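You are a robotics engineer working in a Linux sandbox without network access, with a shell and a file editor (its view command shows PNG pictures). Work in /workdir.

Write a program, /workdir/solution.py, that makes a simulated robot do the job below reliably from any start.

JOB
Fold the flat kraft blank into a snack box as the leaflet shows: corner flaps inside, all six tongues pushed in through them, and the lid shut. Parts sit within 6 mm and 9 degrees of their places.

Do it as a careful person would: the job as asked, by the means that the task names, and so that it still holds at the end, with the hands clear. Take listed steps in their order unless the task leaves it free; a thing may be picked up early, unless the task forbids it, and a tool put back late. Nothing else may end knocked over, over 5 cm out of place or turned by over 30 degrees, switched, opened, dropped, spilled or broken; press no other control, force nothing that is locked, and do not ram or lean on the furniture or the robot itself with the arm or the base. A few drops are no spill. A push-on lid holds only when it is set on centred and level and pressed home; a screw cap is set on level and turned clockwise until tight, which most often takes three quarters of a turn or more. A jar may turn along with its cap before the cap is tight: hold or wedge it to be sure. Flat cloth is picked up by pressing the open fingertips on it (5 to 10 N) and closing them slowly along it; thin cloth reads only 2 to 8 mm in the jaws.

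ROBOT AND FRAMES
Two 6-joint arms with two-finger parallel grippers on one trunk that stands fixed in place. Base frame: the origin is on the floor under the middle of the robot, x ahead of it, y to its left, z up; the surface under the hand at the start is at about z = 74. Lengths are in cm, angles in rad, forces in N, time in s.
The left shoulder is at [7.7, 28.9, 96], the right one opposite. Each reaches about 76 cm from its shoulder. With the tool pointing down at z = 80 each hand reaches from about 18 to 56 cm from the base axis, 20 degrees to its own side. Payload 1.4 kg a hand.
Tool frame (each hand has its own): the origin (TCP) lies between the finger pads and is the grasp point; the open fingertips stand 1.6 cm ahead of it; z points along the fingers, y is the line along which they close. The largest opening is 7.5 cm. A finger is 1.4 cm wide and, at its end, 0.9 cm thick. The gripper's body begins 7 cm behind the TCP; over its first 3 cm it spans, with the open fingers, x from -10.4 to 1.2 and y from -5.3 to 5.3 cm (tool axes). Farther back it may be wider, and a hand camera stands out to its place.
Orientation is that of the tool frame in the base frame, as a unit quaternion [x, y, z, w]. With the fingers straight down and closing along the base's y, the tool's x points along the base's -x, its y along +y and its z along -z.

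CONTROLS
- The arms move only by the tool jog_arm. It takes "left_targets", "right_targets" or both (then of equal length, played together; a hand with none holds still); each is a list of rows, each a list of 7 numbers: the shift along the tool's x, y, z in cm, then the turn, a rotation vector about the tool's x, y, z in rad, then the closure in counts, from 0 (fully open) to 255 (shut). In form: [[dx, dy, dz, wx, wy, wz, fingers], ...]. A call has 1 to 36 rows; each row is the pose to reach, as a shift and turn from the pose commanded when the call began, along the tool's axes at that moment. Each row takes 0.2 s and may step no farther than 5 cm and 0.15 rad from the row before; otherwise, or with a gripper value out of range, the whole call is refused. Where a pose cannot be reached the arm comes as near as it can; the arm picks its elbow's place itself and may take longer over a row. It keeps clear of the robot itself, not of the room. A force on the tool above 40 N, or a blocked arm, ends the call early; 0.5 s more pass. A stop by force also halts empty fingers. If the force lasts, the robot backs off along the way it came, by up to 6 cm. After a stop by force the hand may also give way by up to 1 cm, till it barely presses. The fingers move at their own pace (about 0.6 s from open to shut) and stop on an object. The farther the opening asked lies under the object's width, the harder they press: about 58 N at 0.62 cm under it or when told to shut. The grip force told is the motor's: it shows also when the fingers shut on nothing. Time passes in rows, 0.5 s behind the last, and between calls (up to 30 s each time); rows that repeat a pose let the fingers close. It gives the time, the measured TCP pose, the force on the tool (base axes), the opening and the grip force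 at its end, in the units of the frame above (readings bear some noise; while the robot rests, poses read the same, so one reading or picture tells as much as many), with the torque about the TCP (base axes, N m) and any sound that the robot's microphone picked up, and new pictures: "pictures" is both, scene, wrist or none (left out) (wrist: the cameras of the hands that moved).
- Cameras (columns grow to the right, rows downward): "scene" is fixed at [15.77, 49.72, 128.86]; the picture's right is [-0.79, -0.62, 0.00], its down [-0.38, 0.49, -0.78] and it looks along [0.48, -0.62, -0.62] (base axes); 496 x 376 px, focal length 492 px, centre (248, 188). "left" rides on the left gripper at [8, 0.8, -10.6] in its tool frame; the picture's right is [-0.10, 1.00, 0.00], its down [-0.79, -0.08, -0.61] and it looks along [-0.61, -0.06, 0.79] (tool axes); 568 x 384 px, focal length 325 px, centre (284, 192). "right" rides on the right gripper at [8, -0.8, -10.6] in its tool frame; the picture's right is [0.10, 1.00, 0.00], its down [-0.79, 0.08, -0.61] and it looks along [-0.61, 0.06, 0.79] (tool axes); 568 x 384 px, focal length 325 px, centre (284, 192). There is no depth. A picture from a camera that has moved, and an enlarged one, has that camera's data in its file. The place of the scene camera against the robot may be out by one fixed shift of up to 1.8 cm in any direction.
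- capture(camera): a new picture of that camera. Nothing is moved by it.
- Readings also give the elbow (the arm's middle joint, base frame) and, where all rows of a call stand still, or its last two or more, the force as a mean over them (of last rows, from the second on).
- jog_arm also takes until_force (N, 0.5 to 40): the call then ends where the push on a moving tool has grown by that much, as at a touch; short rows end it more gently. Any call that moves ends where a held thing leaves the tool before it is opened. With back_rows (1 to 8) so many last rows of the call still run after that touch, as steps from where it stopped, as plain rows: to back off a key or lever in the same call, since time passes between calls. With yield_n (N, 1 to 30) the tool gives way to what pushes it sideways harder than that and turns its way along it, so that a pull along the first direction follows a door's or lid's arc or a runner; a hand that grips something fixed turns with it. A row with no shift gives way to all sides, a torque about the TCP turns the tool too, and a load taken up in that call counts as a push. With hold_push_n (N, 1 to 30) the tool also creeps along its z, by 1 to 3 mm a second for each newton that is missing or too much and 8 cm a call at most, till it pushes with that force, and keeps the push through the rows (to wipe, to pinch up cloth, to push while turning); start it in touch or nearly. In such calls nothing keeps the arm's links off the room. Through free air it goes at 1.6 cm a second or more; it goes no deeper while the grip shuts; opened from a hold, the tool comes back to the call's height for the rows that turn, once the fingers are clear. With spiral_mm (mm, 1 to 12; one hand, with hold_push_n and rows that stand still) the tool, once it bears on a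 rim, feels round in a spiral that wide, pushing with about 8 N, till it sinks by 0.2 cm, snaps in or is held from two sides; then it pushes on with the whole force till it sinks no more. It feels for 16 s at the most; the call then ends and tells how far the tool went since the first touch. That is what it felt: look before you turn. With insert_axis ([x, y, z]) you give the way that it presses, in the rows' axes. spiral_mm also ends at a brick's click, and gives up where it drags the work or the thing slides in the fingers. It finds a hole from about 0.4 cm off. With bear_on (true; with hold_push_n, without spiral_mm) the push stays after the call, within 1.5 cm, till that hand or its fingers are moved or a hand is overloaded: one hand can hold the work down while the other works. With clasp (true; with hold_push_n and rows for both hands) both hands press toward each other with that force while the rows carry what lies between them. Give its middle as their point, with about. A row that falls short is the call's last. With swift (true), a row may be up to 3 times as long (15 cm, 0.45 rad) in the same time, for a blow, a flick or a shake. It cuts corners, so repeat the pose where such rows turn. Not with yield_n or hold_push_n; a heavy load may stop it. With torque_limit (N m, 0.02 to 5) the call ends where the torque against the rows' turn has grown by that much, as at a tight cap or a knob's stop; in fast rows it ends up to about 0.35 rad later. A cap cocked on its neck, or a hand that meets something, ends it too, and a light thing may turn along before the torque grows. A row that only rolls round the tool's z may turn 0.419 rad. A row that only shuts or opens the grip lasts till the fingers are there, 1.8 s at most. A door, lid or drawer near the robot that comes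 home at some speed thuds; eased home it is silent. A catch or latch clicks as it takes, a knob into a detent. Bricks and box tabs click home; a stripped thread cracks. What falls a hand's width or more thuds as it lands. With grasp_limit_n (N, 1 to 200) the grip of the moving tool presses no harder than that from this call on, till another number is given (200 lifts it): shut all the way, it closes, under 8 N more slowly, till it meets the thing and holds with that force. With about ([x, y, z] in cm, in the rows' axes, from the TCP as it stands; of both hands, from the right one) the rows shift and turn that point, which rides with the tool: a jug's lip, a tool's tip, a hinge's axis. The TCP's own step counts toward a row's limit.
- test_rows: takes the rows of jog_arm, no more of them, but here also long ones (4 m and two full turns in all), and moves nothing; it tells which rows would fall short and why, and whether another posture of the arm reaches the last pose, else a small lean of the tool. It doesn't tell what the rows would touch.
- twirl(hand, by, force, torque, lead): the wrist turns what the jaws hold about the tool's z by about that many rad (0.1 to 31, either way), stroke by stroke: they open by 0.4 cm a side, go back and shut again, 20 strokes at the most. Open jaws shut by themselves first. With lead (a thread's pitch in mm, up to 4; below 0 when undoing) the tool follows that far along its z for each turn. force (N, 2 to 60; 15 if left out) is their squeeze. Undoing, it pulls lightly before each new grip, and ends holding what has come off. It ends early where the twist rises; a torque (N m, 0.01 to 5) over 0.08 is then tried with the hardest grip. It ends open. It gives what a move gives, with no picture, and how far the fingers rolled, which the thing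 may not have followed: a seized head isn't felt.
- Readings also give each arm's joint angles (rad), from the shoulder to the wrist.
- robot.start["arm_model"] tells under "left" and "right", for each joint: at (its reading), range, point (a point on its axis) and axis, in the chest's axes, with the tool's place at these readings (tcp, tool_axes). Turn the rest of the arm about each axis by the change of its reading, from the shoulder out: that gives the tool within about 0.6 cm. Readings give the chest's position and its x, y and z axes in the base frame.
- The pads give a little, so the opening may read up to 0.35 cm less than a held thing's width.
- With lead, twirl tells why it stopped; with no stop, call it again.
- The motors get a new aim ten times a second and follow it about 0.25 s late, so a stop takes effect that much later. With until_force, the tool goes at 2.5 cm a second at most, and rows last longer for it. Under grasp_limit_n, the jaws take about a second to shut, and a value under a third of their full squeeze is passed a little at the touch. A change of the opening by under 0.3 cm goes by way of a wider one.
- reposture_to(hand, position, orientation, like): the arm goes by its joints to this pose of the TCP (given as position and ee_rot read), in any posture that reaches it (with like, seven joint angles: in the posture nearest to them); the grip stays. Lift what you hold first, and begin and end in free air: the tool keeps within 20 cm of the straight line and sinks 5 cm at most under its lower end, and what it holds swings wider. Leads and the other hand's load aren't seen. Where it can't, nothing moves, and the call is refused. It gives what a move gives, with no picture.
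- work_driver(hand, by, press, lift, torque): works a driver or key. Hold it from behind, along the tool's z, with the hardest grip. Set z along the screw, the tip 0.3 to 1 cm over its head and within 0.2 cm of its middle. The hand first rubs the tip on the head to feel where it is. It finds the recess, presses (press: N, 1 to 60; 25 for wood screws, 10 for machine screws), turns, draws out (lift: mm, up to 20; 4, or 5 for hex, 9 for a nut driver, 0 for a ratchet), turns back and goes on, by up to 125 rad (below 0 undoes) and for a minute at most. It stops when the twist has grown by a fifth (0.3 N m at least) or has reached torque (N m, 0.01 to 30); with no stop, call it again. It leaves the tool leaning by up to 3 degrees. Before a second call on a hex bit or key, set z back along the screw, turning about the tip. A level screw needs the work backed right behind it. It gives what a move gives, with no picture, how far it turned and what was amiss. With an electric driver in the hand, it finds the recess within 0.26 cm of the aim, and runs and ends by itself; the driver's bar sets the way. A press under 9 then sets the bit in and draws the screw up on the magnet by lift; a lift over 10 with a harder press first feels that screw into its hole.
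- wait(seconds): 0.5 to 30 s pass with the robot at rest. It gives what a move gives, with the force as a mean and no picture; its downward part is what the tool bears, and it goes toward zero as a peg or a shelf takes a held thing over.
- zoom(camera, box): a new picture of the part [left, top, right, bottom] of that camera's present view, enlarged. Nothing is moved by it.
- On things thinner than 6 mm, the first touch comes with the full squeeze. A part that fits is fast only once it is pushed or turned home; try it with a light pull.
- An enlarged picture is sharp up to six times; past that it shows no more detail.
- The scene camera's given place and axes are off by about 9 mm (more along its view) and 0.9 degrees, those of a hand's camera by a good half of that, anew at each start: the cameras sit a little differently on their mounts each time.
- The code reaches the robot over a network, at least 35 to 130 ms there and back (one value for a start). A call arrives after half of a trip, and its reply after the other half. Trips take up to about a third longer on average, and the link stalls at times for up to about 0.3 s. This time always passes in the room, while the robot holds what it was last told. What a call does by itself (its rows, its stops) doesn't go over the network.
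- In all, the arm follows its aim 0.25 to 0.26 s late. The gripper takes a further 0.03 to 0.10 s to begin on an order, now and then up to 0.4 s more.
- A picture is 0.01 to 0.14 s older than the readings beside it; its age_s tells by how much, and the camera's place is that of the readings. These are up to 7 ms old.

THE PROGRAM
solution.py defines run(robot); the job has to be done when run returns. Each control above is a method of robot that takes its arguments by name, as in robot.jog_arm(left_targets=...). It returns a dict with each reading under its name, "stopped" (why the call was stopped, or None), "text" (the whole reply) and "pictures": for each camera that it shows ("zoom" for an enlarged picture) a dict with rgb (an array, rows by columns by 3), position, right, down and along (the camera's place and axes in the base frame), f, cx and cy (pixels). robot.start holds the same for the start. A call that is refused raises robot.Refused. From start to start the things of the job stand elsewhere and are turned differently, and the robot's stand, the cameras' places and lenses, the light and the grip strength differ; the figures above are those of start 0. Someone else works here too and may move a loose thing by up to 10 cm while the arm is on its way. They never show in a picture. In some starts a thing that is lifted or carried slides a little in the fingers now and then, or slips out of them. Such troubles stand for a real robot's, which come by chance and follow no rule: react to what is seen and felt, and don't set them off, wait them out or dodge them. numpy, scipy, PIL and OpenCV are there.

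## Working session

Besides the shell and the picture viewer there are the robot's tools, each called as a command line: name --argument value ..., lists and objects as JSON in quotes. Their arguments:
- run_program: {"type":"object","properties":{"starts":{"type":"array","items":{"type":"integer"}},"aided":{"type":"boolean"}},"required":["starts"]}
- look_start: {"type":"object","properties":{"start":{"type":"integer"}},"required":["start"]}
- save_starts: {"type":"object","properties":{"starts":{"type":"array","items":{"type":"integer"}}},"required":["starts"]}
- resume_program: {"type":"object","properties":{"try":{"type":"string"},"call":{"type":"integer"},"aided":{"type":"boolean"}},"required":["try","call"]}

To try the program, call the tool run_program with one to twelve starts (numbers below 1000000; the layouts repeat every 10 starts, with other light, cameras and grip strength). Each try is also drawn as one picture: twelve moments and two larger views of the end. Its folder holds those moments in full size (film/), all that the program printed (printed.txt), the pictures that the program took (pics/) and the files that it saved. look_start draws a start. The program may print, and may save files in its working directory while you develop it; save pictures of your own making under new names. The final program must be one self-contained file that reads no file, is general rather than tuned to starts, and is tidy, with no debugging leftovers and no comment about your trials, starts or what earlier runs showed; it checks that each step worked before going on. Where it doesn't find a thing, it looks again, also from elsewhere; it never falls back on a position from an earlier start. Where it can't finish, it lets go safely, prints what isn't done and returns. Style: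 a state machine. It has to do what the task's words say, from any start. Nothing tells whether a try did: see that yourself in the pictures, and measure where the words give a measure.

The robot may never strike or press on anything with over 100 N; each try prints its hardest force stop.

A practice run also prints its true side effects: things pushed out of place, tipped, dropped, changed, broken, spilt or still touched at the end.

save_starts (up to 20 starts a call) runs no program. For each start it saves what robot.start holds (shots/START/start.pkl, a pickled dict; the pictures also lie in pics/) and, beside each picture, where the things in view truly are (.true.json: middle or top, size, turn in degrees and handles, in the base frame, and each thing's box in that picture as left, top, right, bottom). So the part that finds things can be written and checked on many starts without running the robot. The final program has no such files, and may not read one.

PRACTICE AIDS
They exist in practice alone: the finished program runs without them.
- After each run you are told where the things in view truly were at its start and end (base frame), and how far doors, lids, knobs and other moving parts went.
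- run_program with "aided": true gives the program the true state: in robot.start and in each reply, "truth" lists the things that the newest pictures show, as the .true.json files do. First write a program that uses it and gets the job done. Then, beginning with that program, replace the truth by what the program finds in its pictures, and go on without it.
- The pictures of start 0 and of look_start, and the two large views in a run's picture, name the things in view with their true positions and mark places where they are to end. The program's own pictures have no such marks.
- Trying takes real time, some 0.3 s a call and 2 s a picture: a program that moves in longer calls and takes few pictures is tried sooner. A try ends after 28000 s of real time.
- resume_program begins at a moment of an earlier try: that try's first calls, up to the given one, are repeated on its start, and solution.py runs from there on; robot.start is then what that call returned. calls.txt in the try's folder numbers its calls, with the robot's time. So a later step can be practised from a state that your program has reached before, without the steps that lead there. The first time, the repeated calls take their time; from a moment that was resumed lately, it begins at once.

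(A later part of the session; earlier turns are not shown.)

```bash
cd /workdir; cat src/h_work.py
```

```text
from g_plan import *  # DEV

# ---------------------------------------------------------------- strokes

MIRROR = np.diag([1.0, -1, 1])
ONE_FINGER = 2.5  # The opening at which one finger works alone.


def held(hand, heading, dip, roll):
    """Tool axes from the left hand's heading, dip and roll in degrees; the right hand's are their mirror image."""
    R = turn(Z, heading) @ turn(Y, dip - 90) @ DOWN @ turn(Z, roll)
    return R if hand.model.side > 0 else MIRROR @ R @ MIRROR


def grid(hand, headings, dips, rolls):
    return np.array([held(hand, heading, dip, roll) for heading in headings for dip in dips for roll in rolls])


def from_the_side(hand):
    """Tool axes with which to push toward the other hand, and how much each is disliked."""
    return grid(hand, range(-90, -29, 15), (15, 25, 35), range(-120, 121, 30)), lambda R: hand.model.side * R[:, 1, 2]


def lower_finger(R):
    return -np.sign(R[2, 1])


def on_panel(name, along, inset):
    """A point of a panel: so far along its crease from the middle, and so far in from its outer edge."""
    _, point, way, (x0, x1, y0, y1) = PARTS[name]
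    length = (x1 - x0) * abs(way[0]) + (y1 - y0) * abs(way[1])
    return vec(*point) + (length - inset) * vec(*way) + along * np.abs(way[::-1])


def bearing(card, name, point, **options):
    """The station at which the fingertips bear on the outside of a panel."""
    return Touch(card, card.at(name, point, -0.05), -card.frames[name].R[:, 2], without=(name,), **options)


def carry(card, name, point, **options):
    """The station at which the jaws lie on both sides of a panel. The stroke's axes are then the panel's own."""
    return Touch(card, card.at(name, point), ride=card.frames[name].R, without=(name,), **options)


def glide(start, goal, count, lead=1.8):
    """Poses of the card from start to goal, with the shift ahead of the turn."""
    return [Pose(start.toward(goal, min(1, lead * t)).p, start.toward(goal, t).R) for t in np.linspace(0, 1, count)]


def pinch_axes(name, slants):
    """Axes, in a panel's frame, of jaws that take its outer edge, at these slants in degrees."""
    way = vec(*PARTS[name][2], 0)
    return np.array([turn(Z, slant) @ aim(-way, y=side * Z) for slant in slants for side in (1, -1)])


def slip_under(card, name, along, finger, depth=0.6):
    """Stations at which one finger comes down beside a panel's outer edge and slides under it."""
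    def station(inset, height, **options):
        x, y, _ = card.at(name, on_panel(name, along, inset))
        return Touch(card, vec(x, y, TABLE + height), Z, ONE_FINGER, finger, **options)
    edge = card.at(name, on_panel(name, along, 0))[2] - TABLE
    low = max(0.08, edge - 1.3)
    return [station(-1.3, edge + 1.5), station(-1.3, low), station(depth, low, without=(name,))]


class Lift:
    """A stroke in which the side of the shut fingers bears on a panel's edge, lifts it and lays the panel over.

    The cards are the states that it goes through. The hand dips along the crease, and leans outward by so many
    degrees at the panel's slopes of 25, 90, 150 and 180. From the slope `upright` on, the fingertips bear on its face."""

    def __init__(self, hand, cards, name, along, dip, leans, upright=45, inset=0.8):
        first, side, edge = cards[0], hand.model.side, on_panel(name, along, 0)
        self.out = first.pose.R @ (*PARTS[name][2], 0)
        heading = turn(Z, np.degrees(np.arctan2(-self.out[0] * side, self.out[1] * side)))

        def slope(card):
            way = card.frames[name].R @ (*PARTS[name][2], 0)
            return np.degrees(np.arctan2(way[2], way @ self.out)) if way[2] > -0.1 or way @ self.out > 0 else 180

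        def axes(card):
            return heading @ turn(X, -side * np.interp(slope(card), (25, 90, 150, 180), leans)) @ held(hand, 0, dip, 0)

        def on_edge(card, away=0.0, up=0.0):
            corner = (TIP_HALF, -np.sign(axes(card)[:, 1] @ self.out) * TIP_THICK / 2, 0)
            return Touch(card, card.at(name, edge) + away * self.out + (up - below) * Z, lead=corner,
                         ride=axes(card), without=(name,))

        def on_face(card):
            point = on_panel(name, along, np.interp(slope(card), (90, 120), (0.8, inset)))
            return bearing(card, name, point, ride=axes(card))

        below = np.clip(first.at(name, edge)[2] - TABLE - 0.03, 0, 0.8)
        self.on_table = below < 0.8
        self.above, self.beside, self.begun = on_edge(first, 1.0, 2.5), on_edge(first, 1.0), on_edge(first, 0, 0.7)
        self.met = on_edge(first)
        self.rise = [on_edge(card) for card in cards if 16 < slope(card) <= upright - 20]
        self.over = [on_face(card) for card in cards if slope(card) > upright]
        self.stations = [self.beside, on_edge(first, -1.5), self.over[0]] + self.rise[::-3] + self.over[::-3]


def tongue_jaws(hand, card, tongue, bend, slant):
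    """For jaws at `bend` degrees to a tongue's panel: their frame at its root (x along the fingers' way,
    z toward the finger that lies on the panel's edge), their axes, and how high that edge is in the frame."""
    panel, root, way, _ = PARTS[tongue]
    way = vec(*way, 0)
    frame = card.folded(**{tongue: bend}).frames[tongue] @ Pose((*root, 0), np.c_[way, np.cross(Z, way), Z])
    strip = np.abs(on_panel(panel, 0, 0)[0] - root[0])
    return frame, aim(X, y=-hand.model.side * Z) @ turn(Y, -slant), strip * np.sin(np.radians(bend))


def tongue_clamp(hand, card, tongue, bend, slant=25, depth=0.7, gap=None, back=0.0):
    """The station at which the jaws hold the strip between a tongue's root and the panel's edge.

    One finger lies on the tongue, its corner so deep past the root and in the middle of the opening."""
    frame, axes, edge = tongue_jaws(hand, card, tongue, bend, slant)
    short, long = depth * np.tan(np.radians(slant)), depth / np.tan(np.radians(slant))
    aside = (min(long, 2 * TIP_HALF / np.cos(np.radians(slant)) - short) - short) / 2
    return Touch(card, frame @ (depth * X + aside * np.cross(axes[:, 1], X) + edge / 2 * Z), gap=gap or edge + 0.1,
                 lead=(TIP_HALF, 0, back), ride=frame.R @ axes, without=(PARTS[tongue][0],))


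def tongue_rule(hand, card, tongue, bend, reach, slant=25, gap=3.0):
    """The station at which one finger lies on the panel's edge like a rule and reaches so far over the tongue."""
    frame, axes, edge = tongue_jaws(hand, card, tongue, bend, slant)
    return Touch(card, frame @ (reach, 0, edge - 0.15 - gap / 2), gap=gap, lead=(0, 0, -0.5), ride=frame.R @ axes,
                 without=(PARTS[tongue][0],))


# ---------------------------------------------------------------- the hands at the card

class Work:
    """What the hands do at the card. With the lid toward the robot, the left hand has the card's right side."""

    def __init__(self, rig, card, things):
        self.rig, self.card, self.things = rig, card, things

    def hand_at(self, name):
        return self.rig.left if name[-1] == "R" else self.rig.right

    def room(self, hand, beside=None):
        """What the hand has to keep clear of, with the other hand where it is, or at some stations."""
        other = self.rig.other(hand)
        places = [(other.goal, other.gap)] if beside is None else [(other.joints_for(p), gap) for p, gap in beside]
        return Room(hand, self.things, other, places)

    def alone(self, hand):
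        return [(self.parked(self.rig.other(hand)), SHUT)]

    def choose(self, hand, touches, choices, liking=lambda R: 0, beside=None):
        """The best of some tool axes for a stroke."""
        cost, worst = stroke_cost(self.room(hand, beside), touches, choices, liking)
        best = np.argmin(cost)
        DEV.say("choose", hand, touches[0].ride @ choices[best], cost[best], worst[best])  # DEV
        if not np.isfinite(cost[best]):
            raise Trouble(f"the {hand.name} hand has no way to reach the card")
        return choices[best]

    def pick(self, hand, strokes, beside=None):
        """The best of some strokes, each given with its stations and a cost of its own."""
        room = self.room(hand, beside)
        costs = [stroke_cost(room, stations)[0][0] + cost for _, stations, cost in strokes]
        if not np.isfinite(min(costs)):
            raise Trouble(f"the {hand.name} hand has no way to reach the card")
        DEV.say("pick", hand, strokes[np.argmin(costs)][1][0].ride, min(costs), stroke_cost(room, strokes[np.argmin(costs)][1])[1][0])  # DEV
        return strokes[np.argmin(costs)][0]

    def go(self, hand, pose, gap=SHUT):
        end = hand.joints_for(pose)
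        if np.abs(end - hand.goal).max() > 1e-3 or gap != hand.gap:
            way = find_way(self.room(hand), hand.goal, end, max(gap, hand.gap), self.card)
            if way is None:
                raise Trouble(f"the {hand.name} hand finds no free way")
            self.rig.play({hand: hand.swing(way, gap)})

    def follow(self, hand, touches, axes=np.eye(3), step=1.0, rest=0):
        """Run through the stations, and take the card to be as at the last."""
        self.rig.move(hand, *[touch.pose(axes) for touch in touches], step=step, rest=rest)
        self.card = touches[-1].card

    def parked(self, hand):
        return Pose((33, 24 * hand.model.side, 90), held(hand, -20, 75, 0))

    def park(self, hand):
        self.go(hand, self.parked(hand))

    def withdraw(self, hand, distance=3.0):
        hand.push = np.zeros(3)
        self.rig.move(hand, hand.target.backed(distance), step=0.7)

    def pin(self, hand, cards, name, point, beside, force=12, choices=None, leaving=()):
        """Press on a panel that lies on the table, so that it stays there while the other hand works beside."""
        touches = [Touch(card, card.at(name, point, 0.03), Z) for card in cards]
        if choices is None:
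            choices = grid(hand, range(-90, 1, 15), (35, 45, 55, 65, 75), range(-120, 121, 30))
        axes = self.choose(hand, touches + list(leaving), choices, beside=beside)
        self.park(self.rig.other(hand))
        self.go(hand, touches[0].pose(axes).shifted(3 * Z))
        self.follow(hand, touches[:1], axes, step=0.7)
        self.rig.press(hand, -force * Z)
        return axes

    def unpin(self, hand):
        self.rig.press(hand, 0 * Z)
        self.rig.move(hand, hand.target.backed(1.5).shifted(2 * Z))

    def look_at(self, hand, point):
        eye, nominal = hand.model.camera_in_hand(), held(hand, -65, 78, 0)
        touch = Touch(self.card, point, lead=eye @ (0, -6, 28))
        axes = self.choose(hand, [touch], grid(hand, range(-95, -15, 15), (62, 70, 78, 86), (-15, 0, 15)),
                           lambda R: 2 * (3 - (R * nominal).sum((1, 2))))
        self.go(hand, touch.pose(axes))

    def survey(self, focus, doubtful=()):
        """Look at the card with both hands, about a panel's middle, and fit its state."""
        views = []
        for hand in self.rig.hands:
            self.park(hand)
        for hand in self.rig.hands:
            self.look_at(hand, self.card.corners(focus).mean(0) + 2 * hand.model.side * Y)
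            views.append(self.rig.view(hand))
        if DEV.fake: return  # DEV
        fit = recognise(self.card, views, doubtful)
        DEV.fitted(self, fit)  # DEV
        if fit.share() < 0.75:
            raise Trouble("the card is not to be seen")
        self.card = fit.card

    def sight(self, hand, free=()):
        """The card as this hand sees it from where it is, which takes out what its arm's model misses there."""
        view = self.rig.view(hand)
        if DEV.fake: return self.card  # DEV
        believed = view.pose
        view.align(self.card, 40)

        def refine(guess):
            return Fit(guess, [view], STILL, dict.fromkeys(free, 4), (0.5, 0.5, 0.5, 2, 2, 2))

        fit = mend(refine(self.card), refine, free)
        error = fit.views[0].pose @ believed.inv()
        DEV.sighted(self, hand, fit, error, free)  # DEV
        if min(fit.share(), fit.share(free or NAMES)) < 0.7 or np.linalg.norm(error @ hand.pose.p - hand.pose.p) > 1.2:
            raise Trouble("the card is not where it was")
        return fit.card.moved(error.inv() @ fit.card.pose)

    def plan_lift(self, hand, cards, name, alongs=(0,), leans=(30, 45)):
        lifts = [(Lift(hand, cards, name, along, dip, (-5, lean, lean, 0)), -0.01 * lean - 0.005 * dip)
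                 for along in alongs for dip in (50, 60, 70, 80) for lean in leans]
        return self.pick(hand, [(lift, lift.stations, cost) for lift, cost in lifts], self.alone(hand))

    def catch(self, hand, lift, force):
        """Bring the fingers against the panel's edge and begin to lift it. Gives how far off they met it."""
        rig = self.rig
        for down in (3, 4, 5, 4, 5) if lift.on_table else (0,):
            self.go(hand, lift.above.pose())
            rig.move(hand, lift.beside.pose(), step=0.6)
            rig.press(hand, -down * Z)
            rig.move(hand, lift.met.pose(), step=0.4)
            rig.press(hand, -down * Z - (force + 0.35 * down) * lift.out)
            offset = hand.pose.p - hand.target.p
            DEV.note("edge", down, offset @ lift.out, offset[2])  # DEV
            if not lift.on_table:
                return np.zeros(3)
            if offset @ lift.out > -1:
                offset = np.clip(offset @ lift.out, -0.5, 0.3) * lift.out + np.clip(offset[2], -0.5, 0.5) * Z
                hand.push = 0.6 * Z - force * lift.out
                rig.move(hand, lift.begun.pose().shifted(offset), step=0.3)
                DEV.note("begun", (hand.pose.p - hand.target.p) @ lift.out, (hand.pose.p - hand.target.p)[2])  # DEV
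                if (hand.pose.p - hand.target.p) @ lift.out > -1:
                    return offset
            rig.press(hand, 0 * Z)
            rig.move(hand, hand.target.shifted(2.5 * Z))
        raise Trouble("the fingers do not catch the card's edge")

    def lift(self, hand, lift, force=3.0):
        """Make a lifting stroke, up to where the fingertips come to bear on the panel's face."""
        offset = self.catch(hand, lift, force)
        hand.push = -0.8 * force * lift.out
        self.rig.move(hand, *[touch.pose().shifted(offset) for touch in lift.rise], lift.over[0].pose(), step=0.4)
        DEV.note("risen", (hand.pose.p - hand.target.p) @ lift.out, (hand.pose.p - hand.target.p)[2])  # DEV
        hand.push = 0 * Z

    def fold(self, name, last, pin_at, flatten=None, beside=()):
        """Lay a side panel or a flap over to the last angle, so that it springs back to stand about upright."""
        hand = self.hand_at(name)
        other, before = self.rig.other(hand), self.card
        flat = before.folded(**{flatten: 0}) if flatten else before
        cards = [flat.folded(**{name: angle}) for angle in np.linspace(flat.angles[name], last, 17)]
        lift = self.plan_lift(hand, cards, name)
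        self.pin(other, [flat, cards[-1]], PARTS[name][0], pin_at,
                 [(touch.pose(), touch.gap) for touch in lift.stations + list(beside)])
        self.lift(hand, lift)
        self.follow(hand, lift.over[1:], step=0.8, rest=1)
        self.rig.settle(hand)
        DEV.truth("over", name); DEV.shot(self)  # DEV
        self.rig.call("wait", seconds=4)
        rest = 0.83 * last - 38
        self.follow(hand, [touch for touch in lift.over[::-1] if touch.card.angles[name] > rest - 15])
        self.card = before.folded(**{name: rest})
        if flatten:
            self.card = self.card.folded(**{flatten: min(before.angles[flatten], 9)})
        self.withdraw(hand)

    def crease(self, tongue, rule=35):
        """Bend an upright side wall's tongue in too far with the jaws, and smooth it back to its proper angle."""
        rig, hand, wall, before = self.rig, self.hand_at(tongue), PARTS[tongue][0], self.card
        entry = np.clip(before.angles[wall] - 34, 28, 42)
        self.go(hand, tongue_clamp(hand, before, tongue, entry, gap=ONE_FINGER, back=2.5).pose(), ONE_FINGER)
        rig.settle(hand)
        seen = self.sight(hand, [wall])
        pushed, upright = seen.folded(**{wall: 93}), seen.folded(**{wall: 79})
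        self.follow(hand, [tongue_clamp(hand, seen, tongue, entry)], step=0.4, rest=1)
        rig.settle(hand)
        rig.grip(hand, SHUT, grasp_limit_n=4)
        self.follow(hand, [tongue_clamp(hand, pushed, tongue, 57)], step=0.3, rest=8)
        DEV.truth("swept", wall, tongue, hand=hand)  # DEV
        self.follow(hand, [tongue_clamp(hand, upright, tongue, 42)], step=0.3)
        rig.move(hand, tongue_rule(hand, upright, tongue, 42, -0.3).pose(), step=0.5, gap=3.0, rest=2)
        self.follow(hand, [tongue_rule(hand, upright, tongue, rule, reach) for reach in (-0.3, 1.7)], step=0.4, rest=5)
        DEV.truth("ruled", wall, tongue, hand=hand)  # DEV
        rig.grip(hand, 5.0)
        self.withdraw(hand, 4.5)
        self.card = before.folded(**{tongue: 65, wall: 76})

    def gauge(self, tongue):
        """Measure a tongue from across the card, after a survey."""
        view = self.rig.close_up(self.rig.other(self.hand_at(tongue)), self.card.at(tongue, TONGUES[tongue].mean(0)), 2.5)
        if DEV.fake: return  # DEV
        DEV.store(self, view, "zoom_" + tongue)  # DEV
        self.card = self.card.folded(**{tongue: gauge_tongue(self.card, tongue, view) - 1.5})

    def pinch(self, hand, cards, name, along=0.0, depth=1.0, force=8):
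        """Take a panel's outer edge between the jaws and carry it through these states of the card."""
        stations = [carry(card, name, on_panel(name, along, depth), gap=ONE_FINGER) for card in cards]
        axes = self.choose(hand, stations, pinch_axes(name, (-45, -30, -15, 0, 15, 30, 45)))
        self.go(hand, stations[0].pose(axes).backed(depth + 2), ONE_FINGER)
        self.follow(hand, stations[:1], axes, 0.6)
        self.rig.grip(hand, SHUT, grasp_limit_n=force)
        self.follow(hand, stations[1:], axes, 0.8, 1)

    def let_go(self, hand):
        self.rig.grip(hand, ONE_FINGER)
        self.withdraw(hand)

    def lean_out(self, name, rest):
        """Bend an upright panel back, so that it stays at a smaller angle."""
        hand, before = self.hand_at(name), self.card
        self.pinch(hand, [before.folded(**{name: angle}) for angle in np.linspace(before.angles[name], rest - 13, 5)], name)
        DEV.truth("leant", name)  # DEV
        self.rig.call("wait", seconds=2)
        self.let_go(hand)
        self.card = before.folded(**{name: rest})

    def squeeze(self, force):
        """Let the hands push toward each other."""
        for hand in self.rig.hands:
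            hand.push = -force * hand.model.side * Y
        self.rig.play({hand: [(hand.goal, hand.gap)] for hand in self.rig.hands}, 4)

    def clasp(self, poses, force=3.0):
        """Take the box between both hands, by its side walls, and carry it through these poses."""
        rig, shut, ways = self.rig, self.card.folded(wallL=90, wallR=90), {}
        for side in SIDES:
            hand, wall = self.hand_at(side), "wall" + side
            stations = [bearing(shut.moved(pose), wall, on_panel(wall, 1.3, 1.3), ride=pose.R @ poses[0].R.T)
                        for pose in poses]
            axes = self.choose(hand, stations[::4], *from_the_side(hand), self.alone(hand))
            ways[hand] = [touch.pose(axes) for touch in stations]
        for hand in rig.hands:
            self.park(hand)
        for hand in rig.hands:
            self.go(hand, ways[hand][0].shifted(3 * hand.model.side * Y))
        rig.play({hand: hand.line(ways[hand][:1], 0.3) for hand in rig.hands})
        DEV.truth("clasp", "floor", "front", "wallL", "wallR", "frontflapL", "frontflapR", "backflapL", "backflapR")  # DEV
        self.squeeze(force)
        DEV.truth("squeezed", "floor", "front", "wallL", "wallR", "frontflapL", "frontflapR", "backflapL", "backflapR"); DEV.shot(self)  # DEV
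        rig.play({hand: [(hand.joints_for(pose), SHUT) for pose in ways[hand]] for hand in rig.hands}, 1)
        self.card = shut.moved(poses[-1]); DEV.shot(self)
        self.squeeze(0)
        rig.play({hand: hand.line([hand.target.shifted(3 * hand.model.side * Y)], 0.4) for hand in rig.hands})

    def drag(self, goal):
        """Take the flat blank by a raised panel and slide it toward a pose, as far as one grip goes."""
        rig, card, plans = self.rig, self.card, []
        path = glide(card.pose, goal, 19)
        for hand, name, along in ((rig.right, "wallL", 0), (rig.left, "wallR", 0), (rig.right, "front", -4),
                                  (rig.right, "front", 0), (rig.right, "front", 4)):
            room, point, raised = self.room(hand, self.alone(hand)), on_panel(name, along, 1.0), card.folded(**{name: 50})
            stations = [carry(raised.moved(pose), name, point, gap=ONE_FINGER) for pose in path]
            choices = pinch_axes(name, (-30, -15, 0, 15, 30))
            costs = np.maximum.accumulate([stroke_cost(room, [touch], choices)[0] for touch in stations[::2]])
            for k, axes in enumerate(choices):
                count, lying = np.sum(costs[:, k] < 1), stations[0].ride @ axes
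                if count > 1:
                    under = slip_under(card, name, along, lower_finger(lying))
                    cost = stroke_cost(room, under, lying[None])[0][0] + costs[count - 1, k] - count + 0.3 * abs(k // 2 - 2)
                    plans.append((cost, hand, name, point, axes, lying, under, stations[:2 * count - 1]))
        if not plans:
            raise Trouble("no hand can take hold of the blank")
        _, hand, name, point, axes, lying, under, stations = min(plans, key=lambda plan: plan[0])
        DEV.say("drag %s %d" % (name, len(stations)), hand, lying, 0, 0)  # DEV
        other = rig.other(hand)
        self.pin(other, [card], "floor", (-0.2 * point[0], 3),
                 [(under[1].pose(lying), ONE_FINGER), (stations[0].pose(axes), ONE_FINGER)], 8)
        self.go(hand, under[0].pose(lying), ONE_FINGER)
        self.follow(hand, under[1:2], lying, rest=1)
        rig.settle(hand)
        self.follow(hand, under[2:] + [bearing(card.folded(**{name: angle}), name, point, gap=ONE_FINGER,
                                               finger=lower_finger(lying)) for angle in (22, 30, 38)], lying, 0.6)
        self.follow(hand, stations[:1], axes, 0.6, 1)
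        rig.grip(hand, SHUT, grasp_limit_n=25)
        self.unpin(other)
        self.park(other)
        self.follow(hand, stations[1:], axes, 1.5, 1)
        DEV.shot(self)  # DEV
        self.let_go(hand)
        self.card = card.folded(**{name: 25}).moved(self.card.pose)
```

```bash
cd /workdir; cat src/i_job.py src/devhook.py dev/xp.py dev/devkit.py dev/viz.py dev/dry.py dev/des.py dev/pr.sh solution.py
```

```text
from h_work import *  # DEV

# ---------------------------------------------------------------- the job


class Job(Work):
    """The state machine. The card, as last seen, tells which state comes next."""

    def __init__(self, rig, card, things):
        super().__init__(rig, card, things)
        self.goal, self.lip_x = Pose((48.5, 0, TABLE + 0.03), turn(Z, 90)), 39

    def next_state(self):
        angles = self.card.angles
        if min(angles["floor"], angles["front"]) < 80 or max(angles["wallL"], angles["wallR"]) < 84:
            return self.next_while_open()
        for side in SIDES:
            if angles["wall" + side] < 86:
                return self.shut_wall, side
        return None, None

    def next_while_open(self):
        angles = self.card.angles
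        for flap in ("frontflapL", "frontflapR", "backflapL", "backflapR"):
            if angles[flap] < 76:
                return self.raise_corner_flap, flap
        for side in "RL":
            if angles["wall" + side] < 45 or angles["wall" + side] > 67 or self.loose_tongues(side):
                return self.prepare_wall, side
        return self.roll_up, None

    def loose_tongues(self, side):
        return [name for name in ("fronttongue" + side, "backtongue" + side) if abs(self.card.angles[name] - 65) > 6.5]

    def raise_corner_flap(self, flap):
        parent, point, way, _ = PARTS[flap]
        self.fold(flap, 152, (-2 * way[0], point[1]), parent)
        self.unpin(self.rig.other(self.hand_at(flap)))
        self.survey("floor", [flap, parent])

    def prepare_wall(self, side):
        wall, hand, pin_at = "wall" + side, self.hand_at(side), (-2.5 * SIDES[side], 0)
        tongues, other = self.loose_tongues(side), self.rig.other(hand)
        clamps = [tongue_clamp(hand, self.card.folded(**{wall: angle}), end + side, bend)
                  for end in ("fronttongue", "backtongue") for angle, bend in ((93, 57), (80, 26))]
        if self.card.angles[wall] < 45:
            self.fold(wall, 138, pin_at, beside=clamps)
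        else:
            self.pin(other, [self.card], "floor", pin_at, [(touch.pose(), ONE_FINGER) for touch in clamps])
        for tongue in tongues:
            self.crease(tongue)
        self.lean_out(wall, 60)
        self.unpin(other)
        self.survey(wall, [wall])
        for tongue in tongues:
            self.gauge(tongue)

    def roll_up(self, _):
        rig, card = self.rig, self.card
        cards = ([card.folded(front=front) for front in np.linspace(card.angles["front"], 90, 8)]
                 + [card.folded(front=90, floor=floor) for floor in np.linspace(15, 90, 6)])
        roller, side = (rig.left, "L") if card.pose.p[1] > -1 else (rig.right, "R")
        holder, sign = rig.other(roller), roller.model.side
        lifts = [(Lift(roller, cards, "front", along, dip, (-lean, -lean / 2, 0, 0), 88, 2.5), 0.05 * lean)
                 for along, dip, lean in product((0, 2 * sign), (60, 70), (12, 16, 20, 24))]
        lift = self.pick(roller, [(lift, lift.stations, cost) for lift, cost in lifts], self.alone(roller))
        point, back = (sign, 11.3), card.pose.R[:, 1]
        leaving = [Touch(cards[-1], card.at("back", point) + share * (6 * back + 5 * Z), Z,
                         ride=turn(card.pose.R[:, 0], 22 * share)) for share in (0.3, 0.6, 1)]
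        axes = self.pin(holder, [card, cards[-1]], "back", point, [(touch.pose(), SHUT) for touch in lift.stations],
                        choices=grid(holder, range(-50, 16, 10), (35, 40, 45, 50), range(60, 121, 10)), leaving=leaving)
        self.lift(roller, lift, 2)
        for touch in lift.over:
            roller.push = -2.5 * touch.normal
            self.follow(roller, [touch], step=0.7)
        rig.press(roller, -4 * Z)
        rig.press(holder, 0 * Z)
        self.follow(holder, leaving, axes)
        self.park(holder)
        DEV.truth("unpinned", "floor", "front", "wallL", "wallR")  # DEV
        self.push_wall(side)

    def wall_stroke(self, side, beside=None):
        wall, hand = "wall" + side, self.hand_at(side)
        stations = [bearing(self.card.folded(**{wall: angle}), wall, on_panel(wall, 0, 1.3))
                    for angle in np.linspace(self.card.angles[wall], 83, 3)]
        return stations, self.choose(hand, stations, *from_the_side(hand), beside)

    def push_wall(self, side):
        """While the other hand bears on the front wall, shut a side wall so that its tongues enter the flaps."""
        rig, hand = self.rig, self.hand_at(side)
        stations, axes = self.wall_stroke(side)
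        self.go(hand, stations[0].pose(axes).shifted(2 * stations[0].normal))
        self.follow(hand, stations, axes, 0.4, 1)
        rig.press(hand, -1.5 * stations[-1].normal)
        DEV.truth("door", "floor", "front", "wall" + side, "frontflap" + side, "backflap" + side)  # DEV
        rig.press(hand, 0 * Z)
        self.withdraw(hand)
        self.unpin(rig.other(hand))
        self.survey("front", ["floor", "front", "wall" + side])

    def shut_wall(self, side):
        hand = self.hand_at(side)
        stations, axes = self.wall_stroke(side, self.alone(hand))
        self.pin(self.rig.other(hand), [self.card], "front", on_panel("front", 0, 3.5),
                 [(touch.pose(axes), SHUT) for touch in stations], 5)
        self.push_wall(side)

    def slide_out(self, _):
        """Squeeze both side walls home, and slide the box away until the whole lid lies on the table."""
        goal = Pose((self.lip_x + PARTS["lip"][1][1], self.goal.p[1], self.goal.p[2]), self.goal.R)
        self.clasp(glide(self.card.pose, goal, 17, 1))
        self.survey("lid", ["wallL", "wallR"])
"""Development-only printing and checking against the truth."""
import numpy as np, time, pickle
class D:
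    fake=False; rig=None; shots=[]; verbose=True; looks=True; off=None; t0=time.time()
    def say(s,tag,hand,R,cost,worst):
        if s.verbose or worst>0.3:
            import xp; print(f'   {tag} {hand.name[0].upper()} {xp.aer(hand.model.side,R)} {cost:.1f}/{worst:.1f}')
    def note(s,tag,*v): print('  ',tag,*[np.round(x,2) if not isinstance(x,str) else x for x in v])
    def true(s,n=None):
        r=s.rig.robot; t=r.fresh(r.n if n is None else n)
        if 'back' in t: t['floor']=t.pop('back')
        return t
    def truth(s,tag,*names,hand=None):
        if not s.looks or s.fake or s.rig.robot.box is None: return
        r=s.rig.robot; n=r.n+1; b=r.box
        for cam in ([hand.name,s.rig.other(hand).name,'scene'] if hand else ['scene','left','right']):
            s.rig.picture(cam); t=s.true(n); b=r.box
            if all(k in t for k in names): break
        print('  ',tag,*[f'{k}={t.get(k,"?")}' for k in names],f"box={b[0]['centre']} {b[0]['yaw']} t{b[0]['tilt']}" if b[1]>=n else '',f'gap={hand.opening}' if hand else '')
    def shot(s,w,eye=(-45,-10,30)):
        if s.fake:
            import viz; s.shots.append(viz.render(w.card,[(h.pose,h.gap) for h in w.rig.hands],eye,at=w.card.corners('back').mean(0)+[3,0,5]))
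    def fitted(s,w,fit):
        import devkit; from a_geom import rotvec
        r=w.rig.robot; t=s.true(r.n-4); c=fit.card; F=c.frames['floor']
        show=[f"{n}={a:.0f}"+(f"({t[n]:.0f})" if n in t and abs(t[n]-a)>1.5 else '' if n in t else '?') for n,a in c.angles.items() if abs(a-w.card.angles[n])>2 or abs(t.get(n,a)-a)>2.5]
        print(f'  SEEN {r.n} t={time.time()-s.t0:.0f}',fit.support(),np.round(c.pose.p[:2],1),'%.1f'%np.degrees(np.arctan2(F.R[1,0],F.R[0,0])),*show)
        devkit.save(f'seen_{r.n}.png',np.hstack([devkit.draw(v,c,1.2) for v in fit.views]))
        for v in fit.views: v.fields={}
        pickle.dump((w.card,[(v.rgb,v.f,v.centre,v.prior) for v in fit.views],t),open(f'seen_{r.n}.pkl','wb'))
    def sighted(s,w,hand,fit,error,free):
        import devkit
        print('   sight',fit.support(),np.round(error@hand.pose.p-hand.pose.p,2),*[round(fit.card.angles[n],1) for n in free])
        devkit.save(f'sight_{w.rig.robot.n}.png',devkit.draw(fit.views[0],fit.card,1.5))
    def keep(s,w):
        import xp; xp.keep(w)
    def store(s,w,view,tag):
        if s.fake: return
        r=w.rig.robot
        pickle.dump((w.card,[(view.rgb,view.f,view.centre,view.prior)],s.true(r.n-8)),open(f'{tag}_{r.n}.pkl','wb'))
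DEV=D()
"""Experiment helpers."""
from viz import *
from i_job import *
from devhook import DEV
def collar(x,y):
    a=np.linspace(0,6.28,60); return np.array([(x+7.7*np.cos(t),y+7.7*np.sin(t),z) for t in a for z in (75.5,77.4)])
class FakeRobot:
    """Follows commands exactly; for dry runs."""
    Refused=RuntimeError
    def __init__(s): s.start={}; s.hands=None; s.fake=True
    def bind(s,rig):
        s.rig=rig; s.P={h.name:h.sent for h in rig.hands}; s.g={h.name:h.gap for h in rig.hands}; s.frames=[]; s.rows=0
    def reply(s):
        r=dict(stopped=None,text='',pictures={})
        for h in s.rig.hands:
            n=h.name; q=h.goal; P=h.model.forward(q)[0].backed(TIP)
            r.update({n+'_position':P.p,n+'_ee_rot':Rotation.from_matrix(P.R).as_quat(),n+'_joint angles':np.insert(q,2,0),n+'_opening':h.gap,n+'_force':np.zeros(3)})
        return r
    def jog_arm(s,**k):
        s.rows+=len(k.get('left_targets') or k.get('right_targets')); return s.reply()
    def wait(s,**k): return s.reply()
    def capture(s,camera,**k):
        p=dict(rgb=np.zeros((4,4,3),'u1'),f=300,cx=2,cy=2)
        return dict(stopped=None,text='',pictures={camera:p,'zoom':p})
    zoom=capture
def start(run,n,robot):
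    o=load(run,n,robot); DEV.rig=o['rig']
    if isinstance(robot,FakeRobot): robot.bind(o['rig']); DEV.fake=True
    return o
def aer(s,R):
    h=type('H',(),dict(model=type('M',(),dict(side=1))))
    R=R if s>0 else MIRROR@R@MIRROR; z=R[:,2]; az=np.degrees(np.arctan2(z[1],z[0])); el=np.degrees(np.arcsin(-z[2])); r=held(h,az,el,0).T@R
    return tuple(int(round(v)) for v in (az,el,np.degrees(np.arctan2(r[1,0],r[0,0]))))
def suf(h): return 'R' if h.model.side>0 else 'L'
def keep(w): snap(dict(rig=w.rig,card=(w.card.pose,w.card.angles),things=w.things),w.rig)
def resume(run,n,robot,cls=Job):
    o=start(run,n,robot); return cls(o['rig'],Card(*o['card']),o['things'])
def tv(rig,*names,cams=('left','right','scene')):
    r=rig.robot
    if isinstance(r.r,FakeRobot): return [0]*len(names)
    n=r.n+1
    for c in cams:
        rig.picture(c); t=DEV.true(n)
        if all(k in t for k in names): break
    return [t.get(k,'?') for k in names]
def boxat(rig):
    b=rig.robot.box
    return '' if b is None else f"box={b[0]['centre']} {b[0]['yaw']} t{b[0]['tilt']}"
def drive(w,stop=None,limit=12,troubles=2):
    import traceback
    for _ in range(limit):
        state,arg=w.next_state()
        if state is None or state.__name__==stop: break
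        print('STATE',state.__name__,arg)
        try: state(arg)
        except Trouble as e:
            print('TROUBLE',str(e)[:300]); traceback.print_exc(limit=-2,file=sys.stdout); troubles-=1
            if troubles<0 or DEV.fake: break
            for h in w.rig.hands:
                w.rig.press(h,0*Z); w.rig.grip(h,max(h.gap,ONE_FINGER)); w.withdraw(h)
            w.survey('floor',PANELS)
        keep(w)
"""Development helpers: logging proxy, snapshots for resume_program, overlays."""
import sys,os,pickle,glob,time
sys.path.insert(0,'/workdir/src')
import numpy as np, cv2
np.set_printoptions(precision=2,suppress=True,linewidth=220)
TN={'kraft snack box front wall':'front','kraft snack box back wall':'back','kraft snack box lid':'lid','kraft snack box lid lip':'lip'}
for s,n in (('left','L'),('right','R')):
    for a,b in (('wall','wall'),('front corner flap','frontflap'),('back corner flap','backflap'),('lid skirt','skirt'),('lid corner flap','lidflap'),('front tongue','fronttongue'),('back tongue','backtongue'),('lid tongue','lidtongue')):
        TN[f'kraft snack box {s} {a}']=b+n
class Proxy:
    def __init__(s,robot,n=0):
        s.r=robot; s.start=robot.start; s.Refused=robot.Refused; s.n=n; s.truth={}; s.box=None; s.note(robot.start)
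    def note(s,r):
        for t in r.get('truth',[]) or []:
            if t['name'] in TN: s.truth[TN[t['name']]]=(t['now'],s.n)
            elif t['name']=='kraft snack box': s.box=(t,s.n)
    def __getattr__(s,k):
        def f(**kw):
            r=getattr(s.r,k)(**kw); s.n+=1; s.note(r)
            if k not in('capture','zoom','test_rows'):
                ex=[l for l in r['text'].split('\n') if l and not l.startswith(('left_','right_','time_s','chest','left joints','right joints'))]
                if r['stopped'] or ex: print('  NOTE',s.n,r['stopped'],ex)
            return r
        return f
    def __getstate__(s): return {'n':s.n}
    def __setstate__(s,d): s.__dict__.update(d)
    def fresh(s,since):
        return {k:v for k,(v,n) in s.truth.items() if n>=since}
def snap(obj,rig,name=''):
    pickle.dump(obj,open(f'snap_{rig.robot.n}.pkl','wb')); print(f'SNAP {os.path.basename(os.getcwd())} call {rig.robot.n} {name}')
def load(run,n,robot):
    obj=pickle.load(open(f'/workdir/runs/{run}/snap_{n}.pkl','rb'))
    rig=obj['rig'] if isinstance(obj,dict) else obj.rig
    for h in rig.hands:
        if not hasattr(h,'lens'):
            p=pickle.load(open(f"/workdir/shots/{run.split('start')[1]}/start.pkl",'rb'))['pictures'][h.name]; h.lens=np.array([p['f'],p['cx'],p['cy']],float)
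        if not hasattr(h,'push'): h.push=h.pushing=np.zeros(3)
    rig.robot=Proxy(robot,n); return obj
def draw(view,card,scale=1.0):
    from c_card import EDGE_KIND
    im=cv2.resize(view.rgb,None,fx=scale,fy=scale,interpolation=cv2.INTER_CUBIC)
    idx,_,px,_,seen=view.lines(card)
    for i,u,ok in zip(idx,px,view.inside(px,seen,0)):
        u=(u+.5)*scale-.5
        if ok: cv2.circle(im,(int(u[0]*16),int(u[1]*16)),12,[(255,0,0),(0,0,255),(0,160,0)][EDGE_KIND[i]],-1,cv2.LINE_AA,4)
    return im
def save(name,im): cv2.imwrite(name,im[...,::-1])
def tr(rig,*names,cams=('scene',)):
    n=rig.robot.n+1
    for c in cams: rig.picture(c)
    t=rig.robot.fresh(n)
    b=rig.robot.box
    return ' '.join(f'{k}={t.get(k,"?")}' for k in names)+(f" box={b[0]['centre']} {b[0]['yaw']} t{b[0]['tilt']}" if b and b[1]>=n else '')
"""Tiny painter's-algorithm renderer of the planned scene."""
from devkit import *
from g_plan import *
def boxfaces(low,high,P):
    c=np.array([[(low,high)[i][0],(low,high)[j][1],(low,high)[k][2]] for i in (0,1) for j in (0,1) for k in (0,1)],float); c=P@c
    return [c[list(f)] for f in ((0,1,3,2),(4,5,7,6),(0,1,5,4),(2,3,7,6),(0,2,6,4),(1,3,7,5))]
def handfaces(P,gap):
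    out=[]
    for s in (-1,1):
        for x0,x1,t,z0,z1 in FINGER_STEPS+((-.7,.7,.9,-1.3,0),): out+=boxfaces((x0,s*gap/2,z0),(x1,s*(gap/2+t),z1),P)
    for x0,x1,h,z0,z1 in BODY_BLOCKS: out+=boxfaces((x0,-h,z0),(x1,h,z1),P)
    return out
def render(card,hands,eye,at=None,size=(420,340),f=620,extra=()):
    at=card.pose.p+[0,0,5] if at is None else at; eye=at+np.array(eye,float)
    R=aim(at-eye,y=-Z+1e-3*X); W,H=size
    im=np.full((H,W,3),255,np.uint8); zb=np.full((H,W),1e9); ids=np.zeros((H,W),int)
    faces=[(card.corners(n),(225,200,160)) for n in PANELS]+[(card.frames[n]@np.c_[o,np.full(len(o),s)],(250,120,60)) for n,o in TONGUES.items() for s in (-.03,.03)]+[(card.frames[n]@np.c_[o,np.full(len(o),s)],(90,60,30)) for n,o in HOLES.items() for s in (-.03,.03)]
    for k,(P,g) in enumerate(hands): faces+=[(fc,[(110,140,230),(120,200,120),(200,120,200)][k%3]) for fc in handfaces(P,g)]
    faces+=list(extra)
    v,u=np.mgrid[:H,:W]; rays=np.stack([(u-W/2)/f,(v-H/2)/f,np.ones((H,W))],-1)
    for i,(c,col) in enumerate(faces):
        c=(c-eye)@R
        if c[:,2].min()<1: continue
        n=np.cross(c[1]-c[0],c[2]-c[1]); 
        if np.linalg.norm(n)<1e-9: continue
        n=unit(n); m=np.zeros((H,W),np.uint8); cv2.fillPoly(m,[np.round((c[:,:2]/c[:,2:]*f+[W/2,H/2])*16).astype(np.int32)],1,shift=4); m=m>0
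        d=(c[0]@n)/(rays[m]@n+1e-12); ok=(d<zb[m])&(d>0); idx=tuple(a[ok] for a in np.nonzero(m))
        zb[idx]=d[ok]; ids[idx]=i+1; im[idx]=np.array(col)*(.55+.45*abs(n@unit([.3,-.5,.8])))
    e=(ids!=np.roll(ids,1,0))|(ids!=np.roll(ids,1,1)); im[e]=im[e]//2
    return im
def sheet(ims,cols,name='/tmp/v.png'):
    ims=list(ims)+[np.full_like(ims[0],255)]*(-len(ims)%cols)
    save(name,np.vstack([np.hstack(ims[i:i+cols]) for i in range(0,len(ims),cols)]))
def descr(R,C=None):
    R=R if C is None else C.R.T@R
    z=R[:,2]; return 'az%.0f el%.0f x%s'%(np.degrees(np.arctan2(z[1],z[0])),np.degrees(np.arcsin(-z[2])),R[:,0].round(1))
class FakeHand:
    def __init__(s,name): s.name=name; s.model=ArmModel(1 if name=='left' else -1)
import sys,os,runpy,traceback
sys.path.insert(0,'/workdir/dev'); os.makedirs('/tmp/dry',exist_ok=True); os.chdir('/tmp/dry')
import xp
try: runpy.run_path('/workdir/solution.py')['run'](xp.FakeRobot())
except Exception: traceback.print_exc(limit=-3)
if xp.DEV.shots: xp.sheet(xp.DEV.shots,3)
import sys; sys.path.insert(0,'/workdir/dev')
from xp import *
M=np.diag([1.,-1,1])
def held(s,az,el,roll):
    R=turn(Z,az)@turn(Y,el-90)@DOWN@turn(Z,roll)
    return R if s>0 else M@R@M
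def aer(s,R):
    R=R if s>0 else M@R@M; z=R[:,2]; az=np.degrees(np.arctan2(z[1],z[0])); el=np.degrees(np.arcsin(-z[2])); r=held(1,az,el,0).T@R
    return tuple(int(round(v)) for v in (az,el,np.degrees(np.arctan2(r[1,0],r[0,0]))))
def grid(s,azs,els,rolls): return np.array([held(s,a,e,r) for a in azs for e in els for r in rolls])
H={1:FakeHand('left'),-1:FakeHand('right')}; SUF={1:'R',-1:'L'}
def setup(x,y,**a): return Card(Pose((x,y,74.03),turn(Z,90)),AS_CUT|a)
def room(s,things,other=None,gap=0):
    if other is None: return Room(H[s],things)
    return Room(H[s],things,H[-s],[(H[-s].model.joints_for(o),gap) for o in (other if isinstance(other,list) else [other])])
def top(s,rm,st,ch,n=5,liking=lambda R:0):
    c,w=stroke_cost(rm,st,ch,liking); o=np.argsort(c)[:n]
    return ' '.join(f'{aer(s,ch[i])}:{c[i]:.1f}/{w[i]:.1f}' for i in o if np.isfinite(c[i]))
def why(rm,touch,R=np.eye(3)):
    """Per-component shortfalls at one station."""
    p,Rr=touch.place(R[None]); q=rm.joints(p,Rr); shape=HandShape.of(touch.gap)
    if np.isnan(q).any(): return 'unreachable'
    out={}
    out['spare']=np.minimum(q-JOINT_LOW,JOINT_HIGH-q).min(); out['j']=int(np.minimum(q-JOINT_LOW,JOINT_HIGH-q).argmin())
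    for n in PANELS:
        if n in touch.without: continue
        pts=card_skin(touch.card,p[0],[m for m in NAMES if m!=n])
        v=shape.shortfall(p,Rr,pts)[0]
        if v>-0.1: out[n]=v
    v=shape.shortfall(p,Rr,rm.things)[0]
    if v>-0.1: out['things']=v
    h=(wanted_room(shape.corners[:,2])-(p[:,2:]+Rr[:,2]@shape.corners.T-TABLE)).max()
    if h>-.1: out['table']=h
    out['all']=rm.shortfall(q,p,Rr,touch.gap,card_skin(touch.card,p[0],touch.without))[0]
    return ' '.join(f'{k}={v:.2f}' if k!='j' else f'j{v}' for k,v in out.items())
PREP=dict(frontflapL=89,frontflapR=89,backflapL=86,backflapR=86,wallL=62,wallR=62,front=9,fronttongueL=65,fronttongueR=65,backtongueL=65,backtongueR=65)
def worker(card,things):
    rig=type('R',(),dict(left=H[1],right=H[-1],hands=(H[1],H[-1]),other=staticmethod(lambda h:H[-h.model.side])))
    for h in H.values(): h.joints_for=lambda P,h=h:Hand.joints_for(h,P)
    return Job(rig,card,things)
#!/bin/bash
# print the newest (or given) run's output, compactly
d=${1:-$(ls -d /workdir/runs/* | tail -1)}; [ -d "$d" ] || d=$(ls -d /workdir/runs/$1* | head -1)
sed 's/np.float64//g; s/, 74.[01]\]/]/; s/ t0//' $d/printed.txt | grep -v -E '^(left|right)_(ee_rot|moment|gripper|elbow|opening|force)|^chest|joints allow|^\s+[~^]+$|frozen runpy|robot_link|runpy.run_path' | cut -c1-${W:-170}
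import sys
sys.path.insert(0,'/workdir/dev')
from xp import *
def run(robot):
    w=resume('057_start7',486,robot); DEV.verbose=DEV.fake
    w.survey('front',['wallL','wallR'])
    w.slide_out(None); keep(w)
    DEV.truth('end',"floor","front","wallL","wallR","frontflapL","backflapL","frontflapR","backflapR")
    for n in 'LR':
        w.fold('lidflap'+n,152,(-2*SIDES[n],25.3),'lip'); w.unpin(w.rig.other(w.hand_at(n))); w.survey('lid',['lidflap'+n,'lip']); keep(w)
    for n in 'LR':
        w.fold('skirt'+n,150,(-2.5*SIDES[n],19)); w.unpin(w.rig.other(w.hand_at(n))); w.survey('lid',['skirt'+n]); keep(w)
```

```bash
cd /workdir; ls runs/058_start7 | head -30; dev/pr.sh 058; ls shots/7 shots/7/pics; cat shots/7/pics/*scene*.true.json | head -c 5000
```

```text
calls.txt
film.png
printed.txt
seen_492.pkl
seen_492.png
seen_509.pkl
seen_509.png
seen_539.pkl
seen_539.png
seen_566.pkl
seen_566.png
seen_593.pkl
seen_593.png
seen_618.pkl
seen_618.png
snap_509.pkl
snap_539.pkl
snap_566.pkl
snap_593.pkl
snap_618.pkl
solution.py
  SEEN 492 t=174 (965, 1078) [49.  1.] 90.9 frontflapL=89 backflapL=81(89) backtongueL=65(61) fronttongueR=65(60) backtongueR=65(62)
   clasp floor=89.8 front=87.9 wallL=86.6 wallR=82.8 frontflapL=97.5 frontflapR=89.9 backflapL=89.2 backflapR=89.0 box=[44.4, 0.3, 79.8] 91.0 t90 
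   squeezed floor=88.2 front=88.8 wallL=90.5 wallR=90.5 frontflapL=95.7 frontflapR=104.5 backflapL=94.0 backflapR=95.2 box=[44.3, 0.4, 79.8] 90.0 t89 
  SEEN 509 t=221 (1329, 1488) [63.1  0. ] 89.8 frontflapL=88(94) lidflapL=-1 backtongueL=65(61) frontflapR=104 backflapR=94(93) backtongueR=65(62)
SNAP 058_start7 call 509 
   end floor=? front=88.7 wallL=90.5 wallR=90.5 frontflapL=93.8 backflapL=? frontflapR=104.4 backflapR=? box=[58.3, -0.7, 79.7] 89.0 t88 
   edge 3 0.05 0.01
   begun 0.03 0.11
   risen 1.16 0.2
   over lidflapL=148.9 box=[58.4, -0.7, 79.7] 89.0 t87 
  SEEN 539 t=291 (1287, 1451) [63.1  0.1] 89.9 lip=5 frontflapL=86(91) backtongueL=65(61) backflapR=94(92) backtongueR=65(62)
SNAP 058_start7 call 539 
   edge 3 -0.23 -0.09
   begun 0.01 -0.17
   risen 0.69 0.3
   over lidflapR=142.2 box=[58.1, -0.8, 79.7] 89.0 t88 
  SEEN 566 t=357 (1279, 1437) [63.1 -0.1] 89.8 frontflapL=85(90) backtongueL=65(61) backflapR=94(91) lidflapR=84 backtongueR=65(62)
SNAP 058_start7 call 566 
   edge 3 0.2 -0.11
   begun -0.16 0.06
   risen 1.04 0.09
   over skirtL=153.1 box=[58.2, -0.7, 79.7] 90.0 t88 
  SEEN 593 t=411 (1264, 1433) [63.1 -0. ] 90.3 frontflapL=86(90) skirtL=91 lidflapL=83 backtongueL=65(62) backflapR=93(90) backtongueR=65(62)
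SNAP 058_start7 call 593 
   edge 3 -0.04 -0.11
   begun -0.01 -0.2
   risen 0.92 -0.03
   over skirtR=147.2 box=[58.3, -0.8, 79.7] 90.0 t88 
  SEEN 618 t=480 (1168, 1400) [63.1  0.1] 90.4 frontflapL=86(90) backtongueL=65(62) backflapR=93(90) lidflapR=80 backtongueR=65(62)
SNAP 058_start7 call 618 
shots/7:
pics
start.pkl

shots/7/pics:
000_left.json
000_left.png
000_left.true.json
000_right.json
000_right.png
000_right.true.json
000_scene.json
000_scene.png
000_scene.true.json
{"time_s": 0.0, "things": [{"name": "kraft snack box", "centre": [44.6, -4.2, 74.0], "size": [13.8, 11.4, 0.1], "yaw": -1.0, "tilt": 0, "foot_top_z": [74.0, 74.1], "box": [223, 184, 293, 223]}, {"name": "kraft snack box left back tongue", "centre": [33.1, 0.0, 75.0], "moves": "turns", "axis": [-0.03, -1.0, 0.0], "pivot": [32.4, 0.0, 75.2], "now": -0.0, "shut_open": [65.0, 0.0], "box": [299, 216, 307, 221]}, {"name": "kraft snack box left lid skirt", "centre": [36.1, 13.9, 74.3], "moves": "turns", "axis": [0.03, 1.0, 0.0], "pivot": [37.5, 14.1, 74.0], "now": 12.0, "shut_open": [90.0, 0.0], "box": [258, 242, 287, 281]}, {"name": "kraft snack box left back corner flap", "centre": [36.3, 4.5, 74.0], "handles": [[35.4, 3.9, 74.0]], "moves": "turns", "axis": [0.03, 1.0, 0.0], "pivot": [38.0, 4.8, 74.0], "now": 0.0, "shut_open": [90.0, 0.0], "box": [272, 223, 294, 243]}, {"name": "kraft snack box left lid tongue", "centre": [35.9, 17.7, 74.4], "moves": "turns", "axis": [-0.03, -1.0, 0.0], "pivot": [35.3, 17.7, 74.5], "now": -0.0, "shut_open": [36.0, 0.0]}, {"name": "kraft snack box left front corner flap", "centre": [34.7, -12.6, 74.7], "handles": [[32.9, -13.7, 74.9]], "moves": "turns", "axis": [0.03, 0.98, -0.21], "pivot": [37.6, -12.9, 74.7], "now": -0.0, "shut_open": [90.0, 0.0], "box": [293, 176, 321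, 194]}, {"name": "kraft snack box left front tongue", "centre": [32.9, -7.8, 75.0], "moves": "turns", "axis": [-0.03, -1.0, 0.0], "pivot": [32.2, -7.8, 75.2], "now": -0.0, "shut_open": [65.0, 0.0], "box": [307, 196, 315, 201]}, {"name": "kraft snack box left lid corner flap", "centre": [36.1, 21.2, 74.3], "handles": [[35.0, 20.9, 74.3]], "moves": "turns", "axis": [0.03, 0.98, 0.21], "pivot": [37.8, 21.3, 74.4], "now": -0.0, "shut_open": [90.0, 0.0], "box": [252, 279, 274, 291]}, {"name": "kraft snack box left wall", "centre": [34.7, -4.0, 74.7], "moves": "turns", "axis": [0.03, 1.0, 0.0], "pivot": [37.7, -4.1, 74.0], "now": 11.9, "shut_open": [90.0, 0.0], "box": [281, 194, 319, 224]}, {"name": "kraft snack box front wall", "centre": [44.3, -13.0, 74.7], "moves": "turns", "axis": [-1.0, 0.03, 0.0], "pivot": [44.4, -9.9, 74.0], "now": 11.8, "shut_open": [90.0, 0.0], "box": [240, 166, 300, 194]}, {"name": "kraft snack box lid", "centre": [45.0, 13.7, 74.0], "moves": "turns", "axis": [1.0, -0.03, 0.0], "pivot": [44.9, 7.9, 74.0], "now": -0.0, "shut_open": [90.0, 0.0], "box": [189, 227, 275, 279]}, {"name": "kraft snack box back wall", "centre": [44.8, 4.7, 74.0], "moves": "turns", "axis": [1.0, -0.03, 0.0], "pivot": [44.7, 1.5, 74.0], "now": -0.0, "shut_open": [90.0, 0.0], "box": [213, 211, 280, 240]}, {"name": "large gold collar", "centre": [43.5, -30.0, 75.7], "size": [15.3, 15.3, 3.4], "yaw": -90.0, "tilt": 0, "foot_top_z": [74.0, 77.4], "box": [262, 126, 314, 164]}, {"name": "kraft snack box lid lip", "centre": [45.2, 21.0, 74.4], "moves": "turns", "axis": [1.0, -0.03, 0.0], "pivot": [45.2, 19.6, 74.0], "now": 12.0, "shut_open": [90.0, 0.0], "box": [182, 262, 257, 287]}, {"name": "kraft snack box right front corner flap", "centre": [54.0, -13.1, 74.7], "handles": [[55.8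, -13.3, 74.7]], "moves": "turns", "axis": [-0.03, -0.98, 0.21], "pivot": [51.1, -13.2, 74.7], "now": -0.0, "shut_open": [90.0, 0.0], "box": [222, 163, 248, 183]}, {"name": "kraft snack box right back corner flap", "centre": [53.2, 4.0, 74.0], "handles": [[54.2, 4.4, 74.0]], "moves": "turns", "axis": [-0.03, -1.0, 0.0], "pivot": [51.6, 4.4, 74.0], "now": 0.0, "shut_open": [90.0, 0.0], "box": [200, 208, 224, 227]}]}
```

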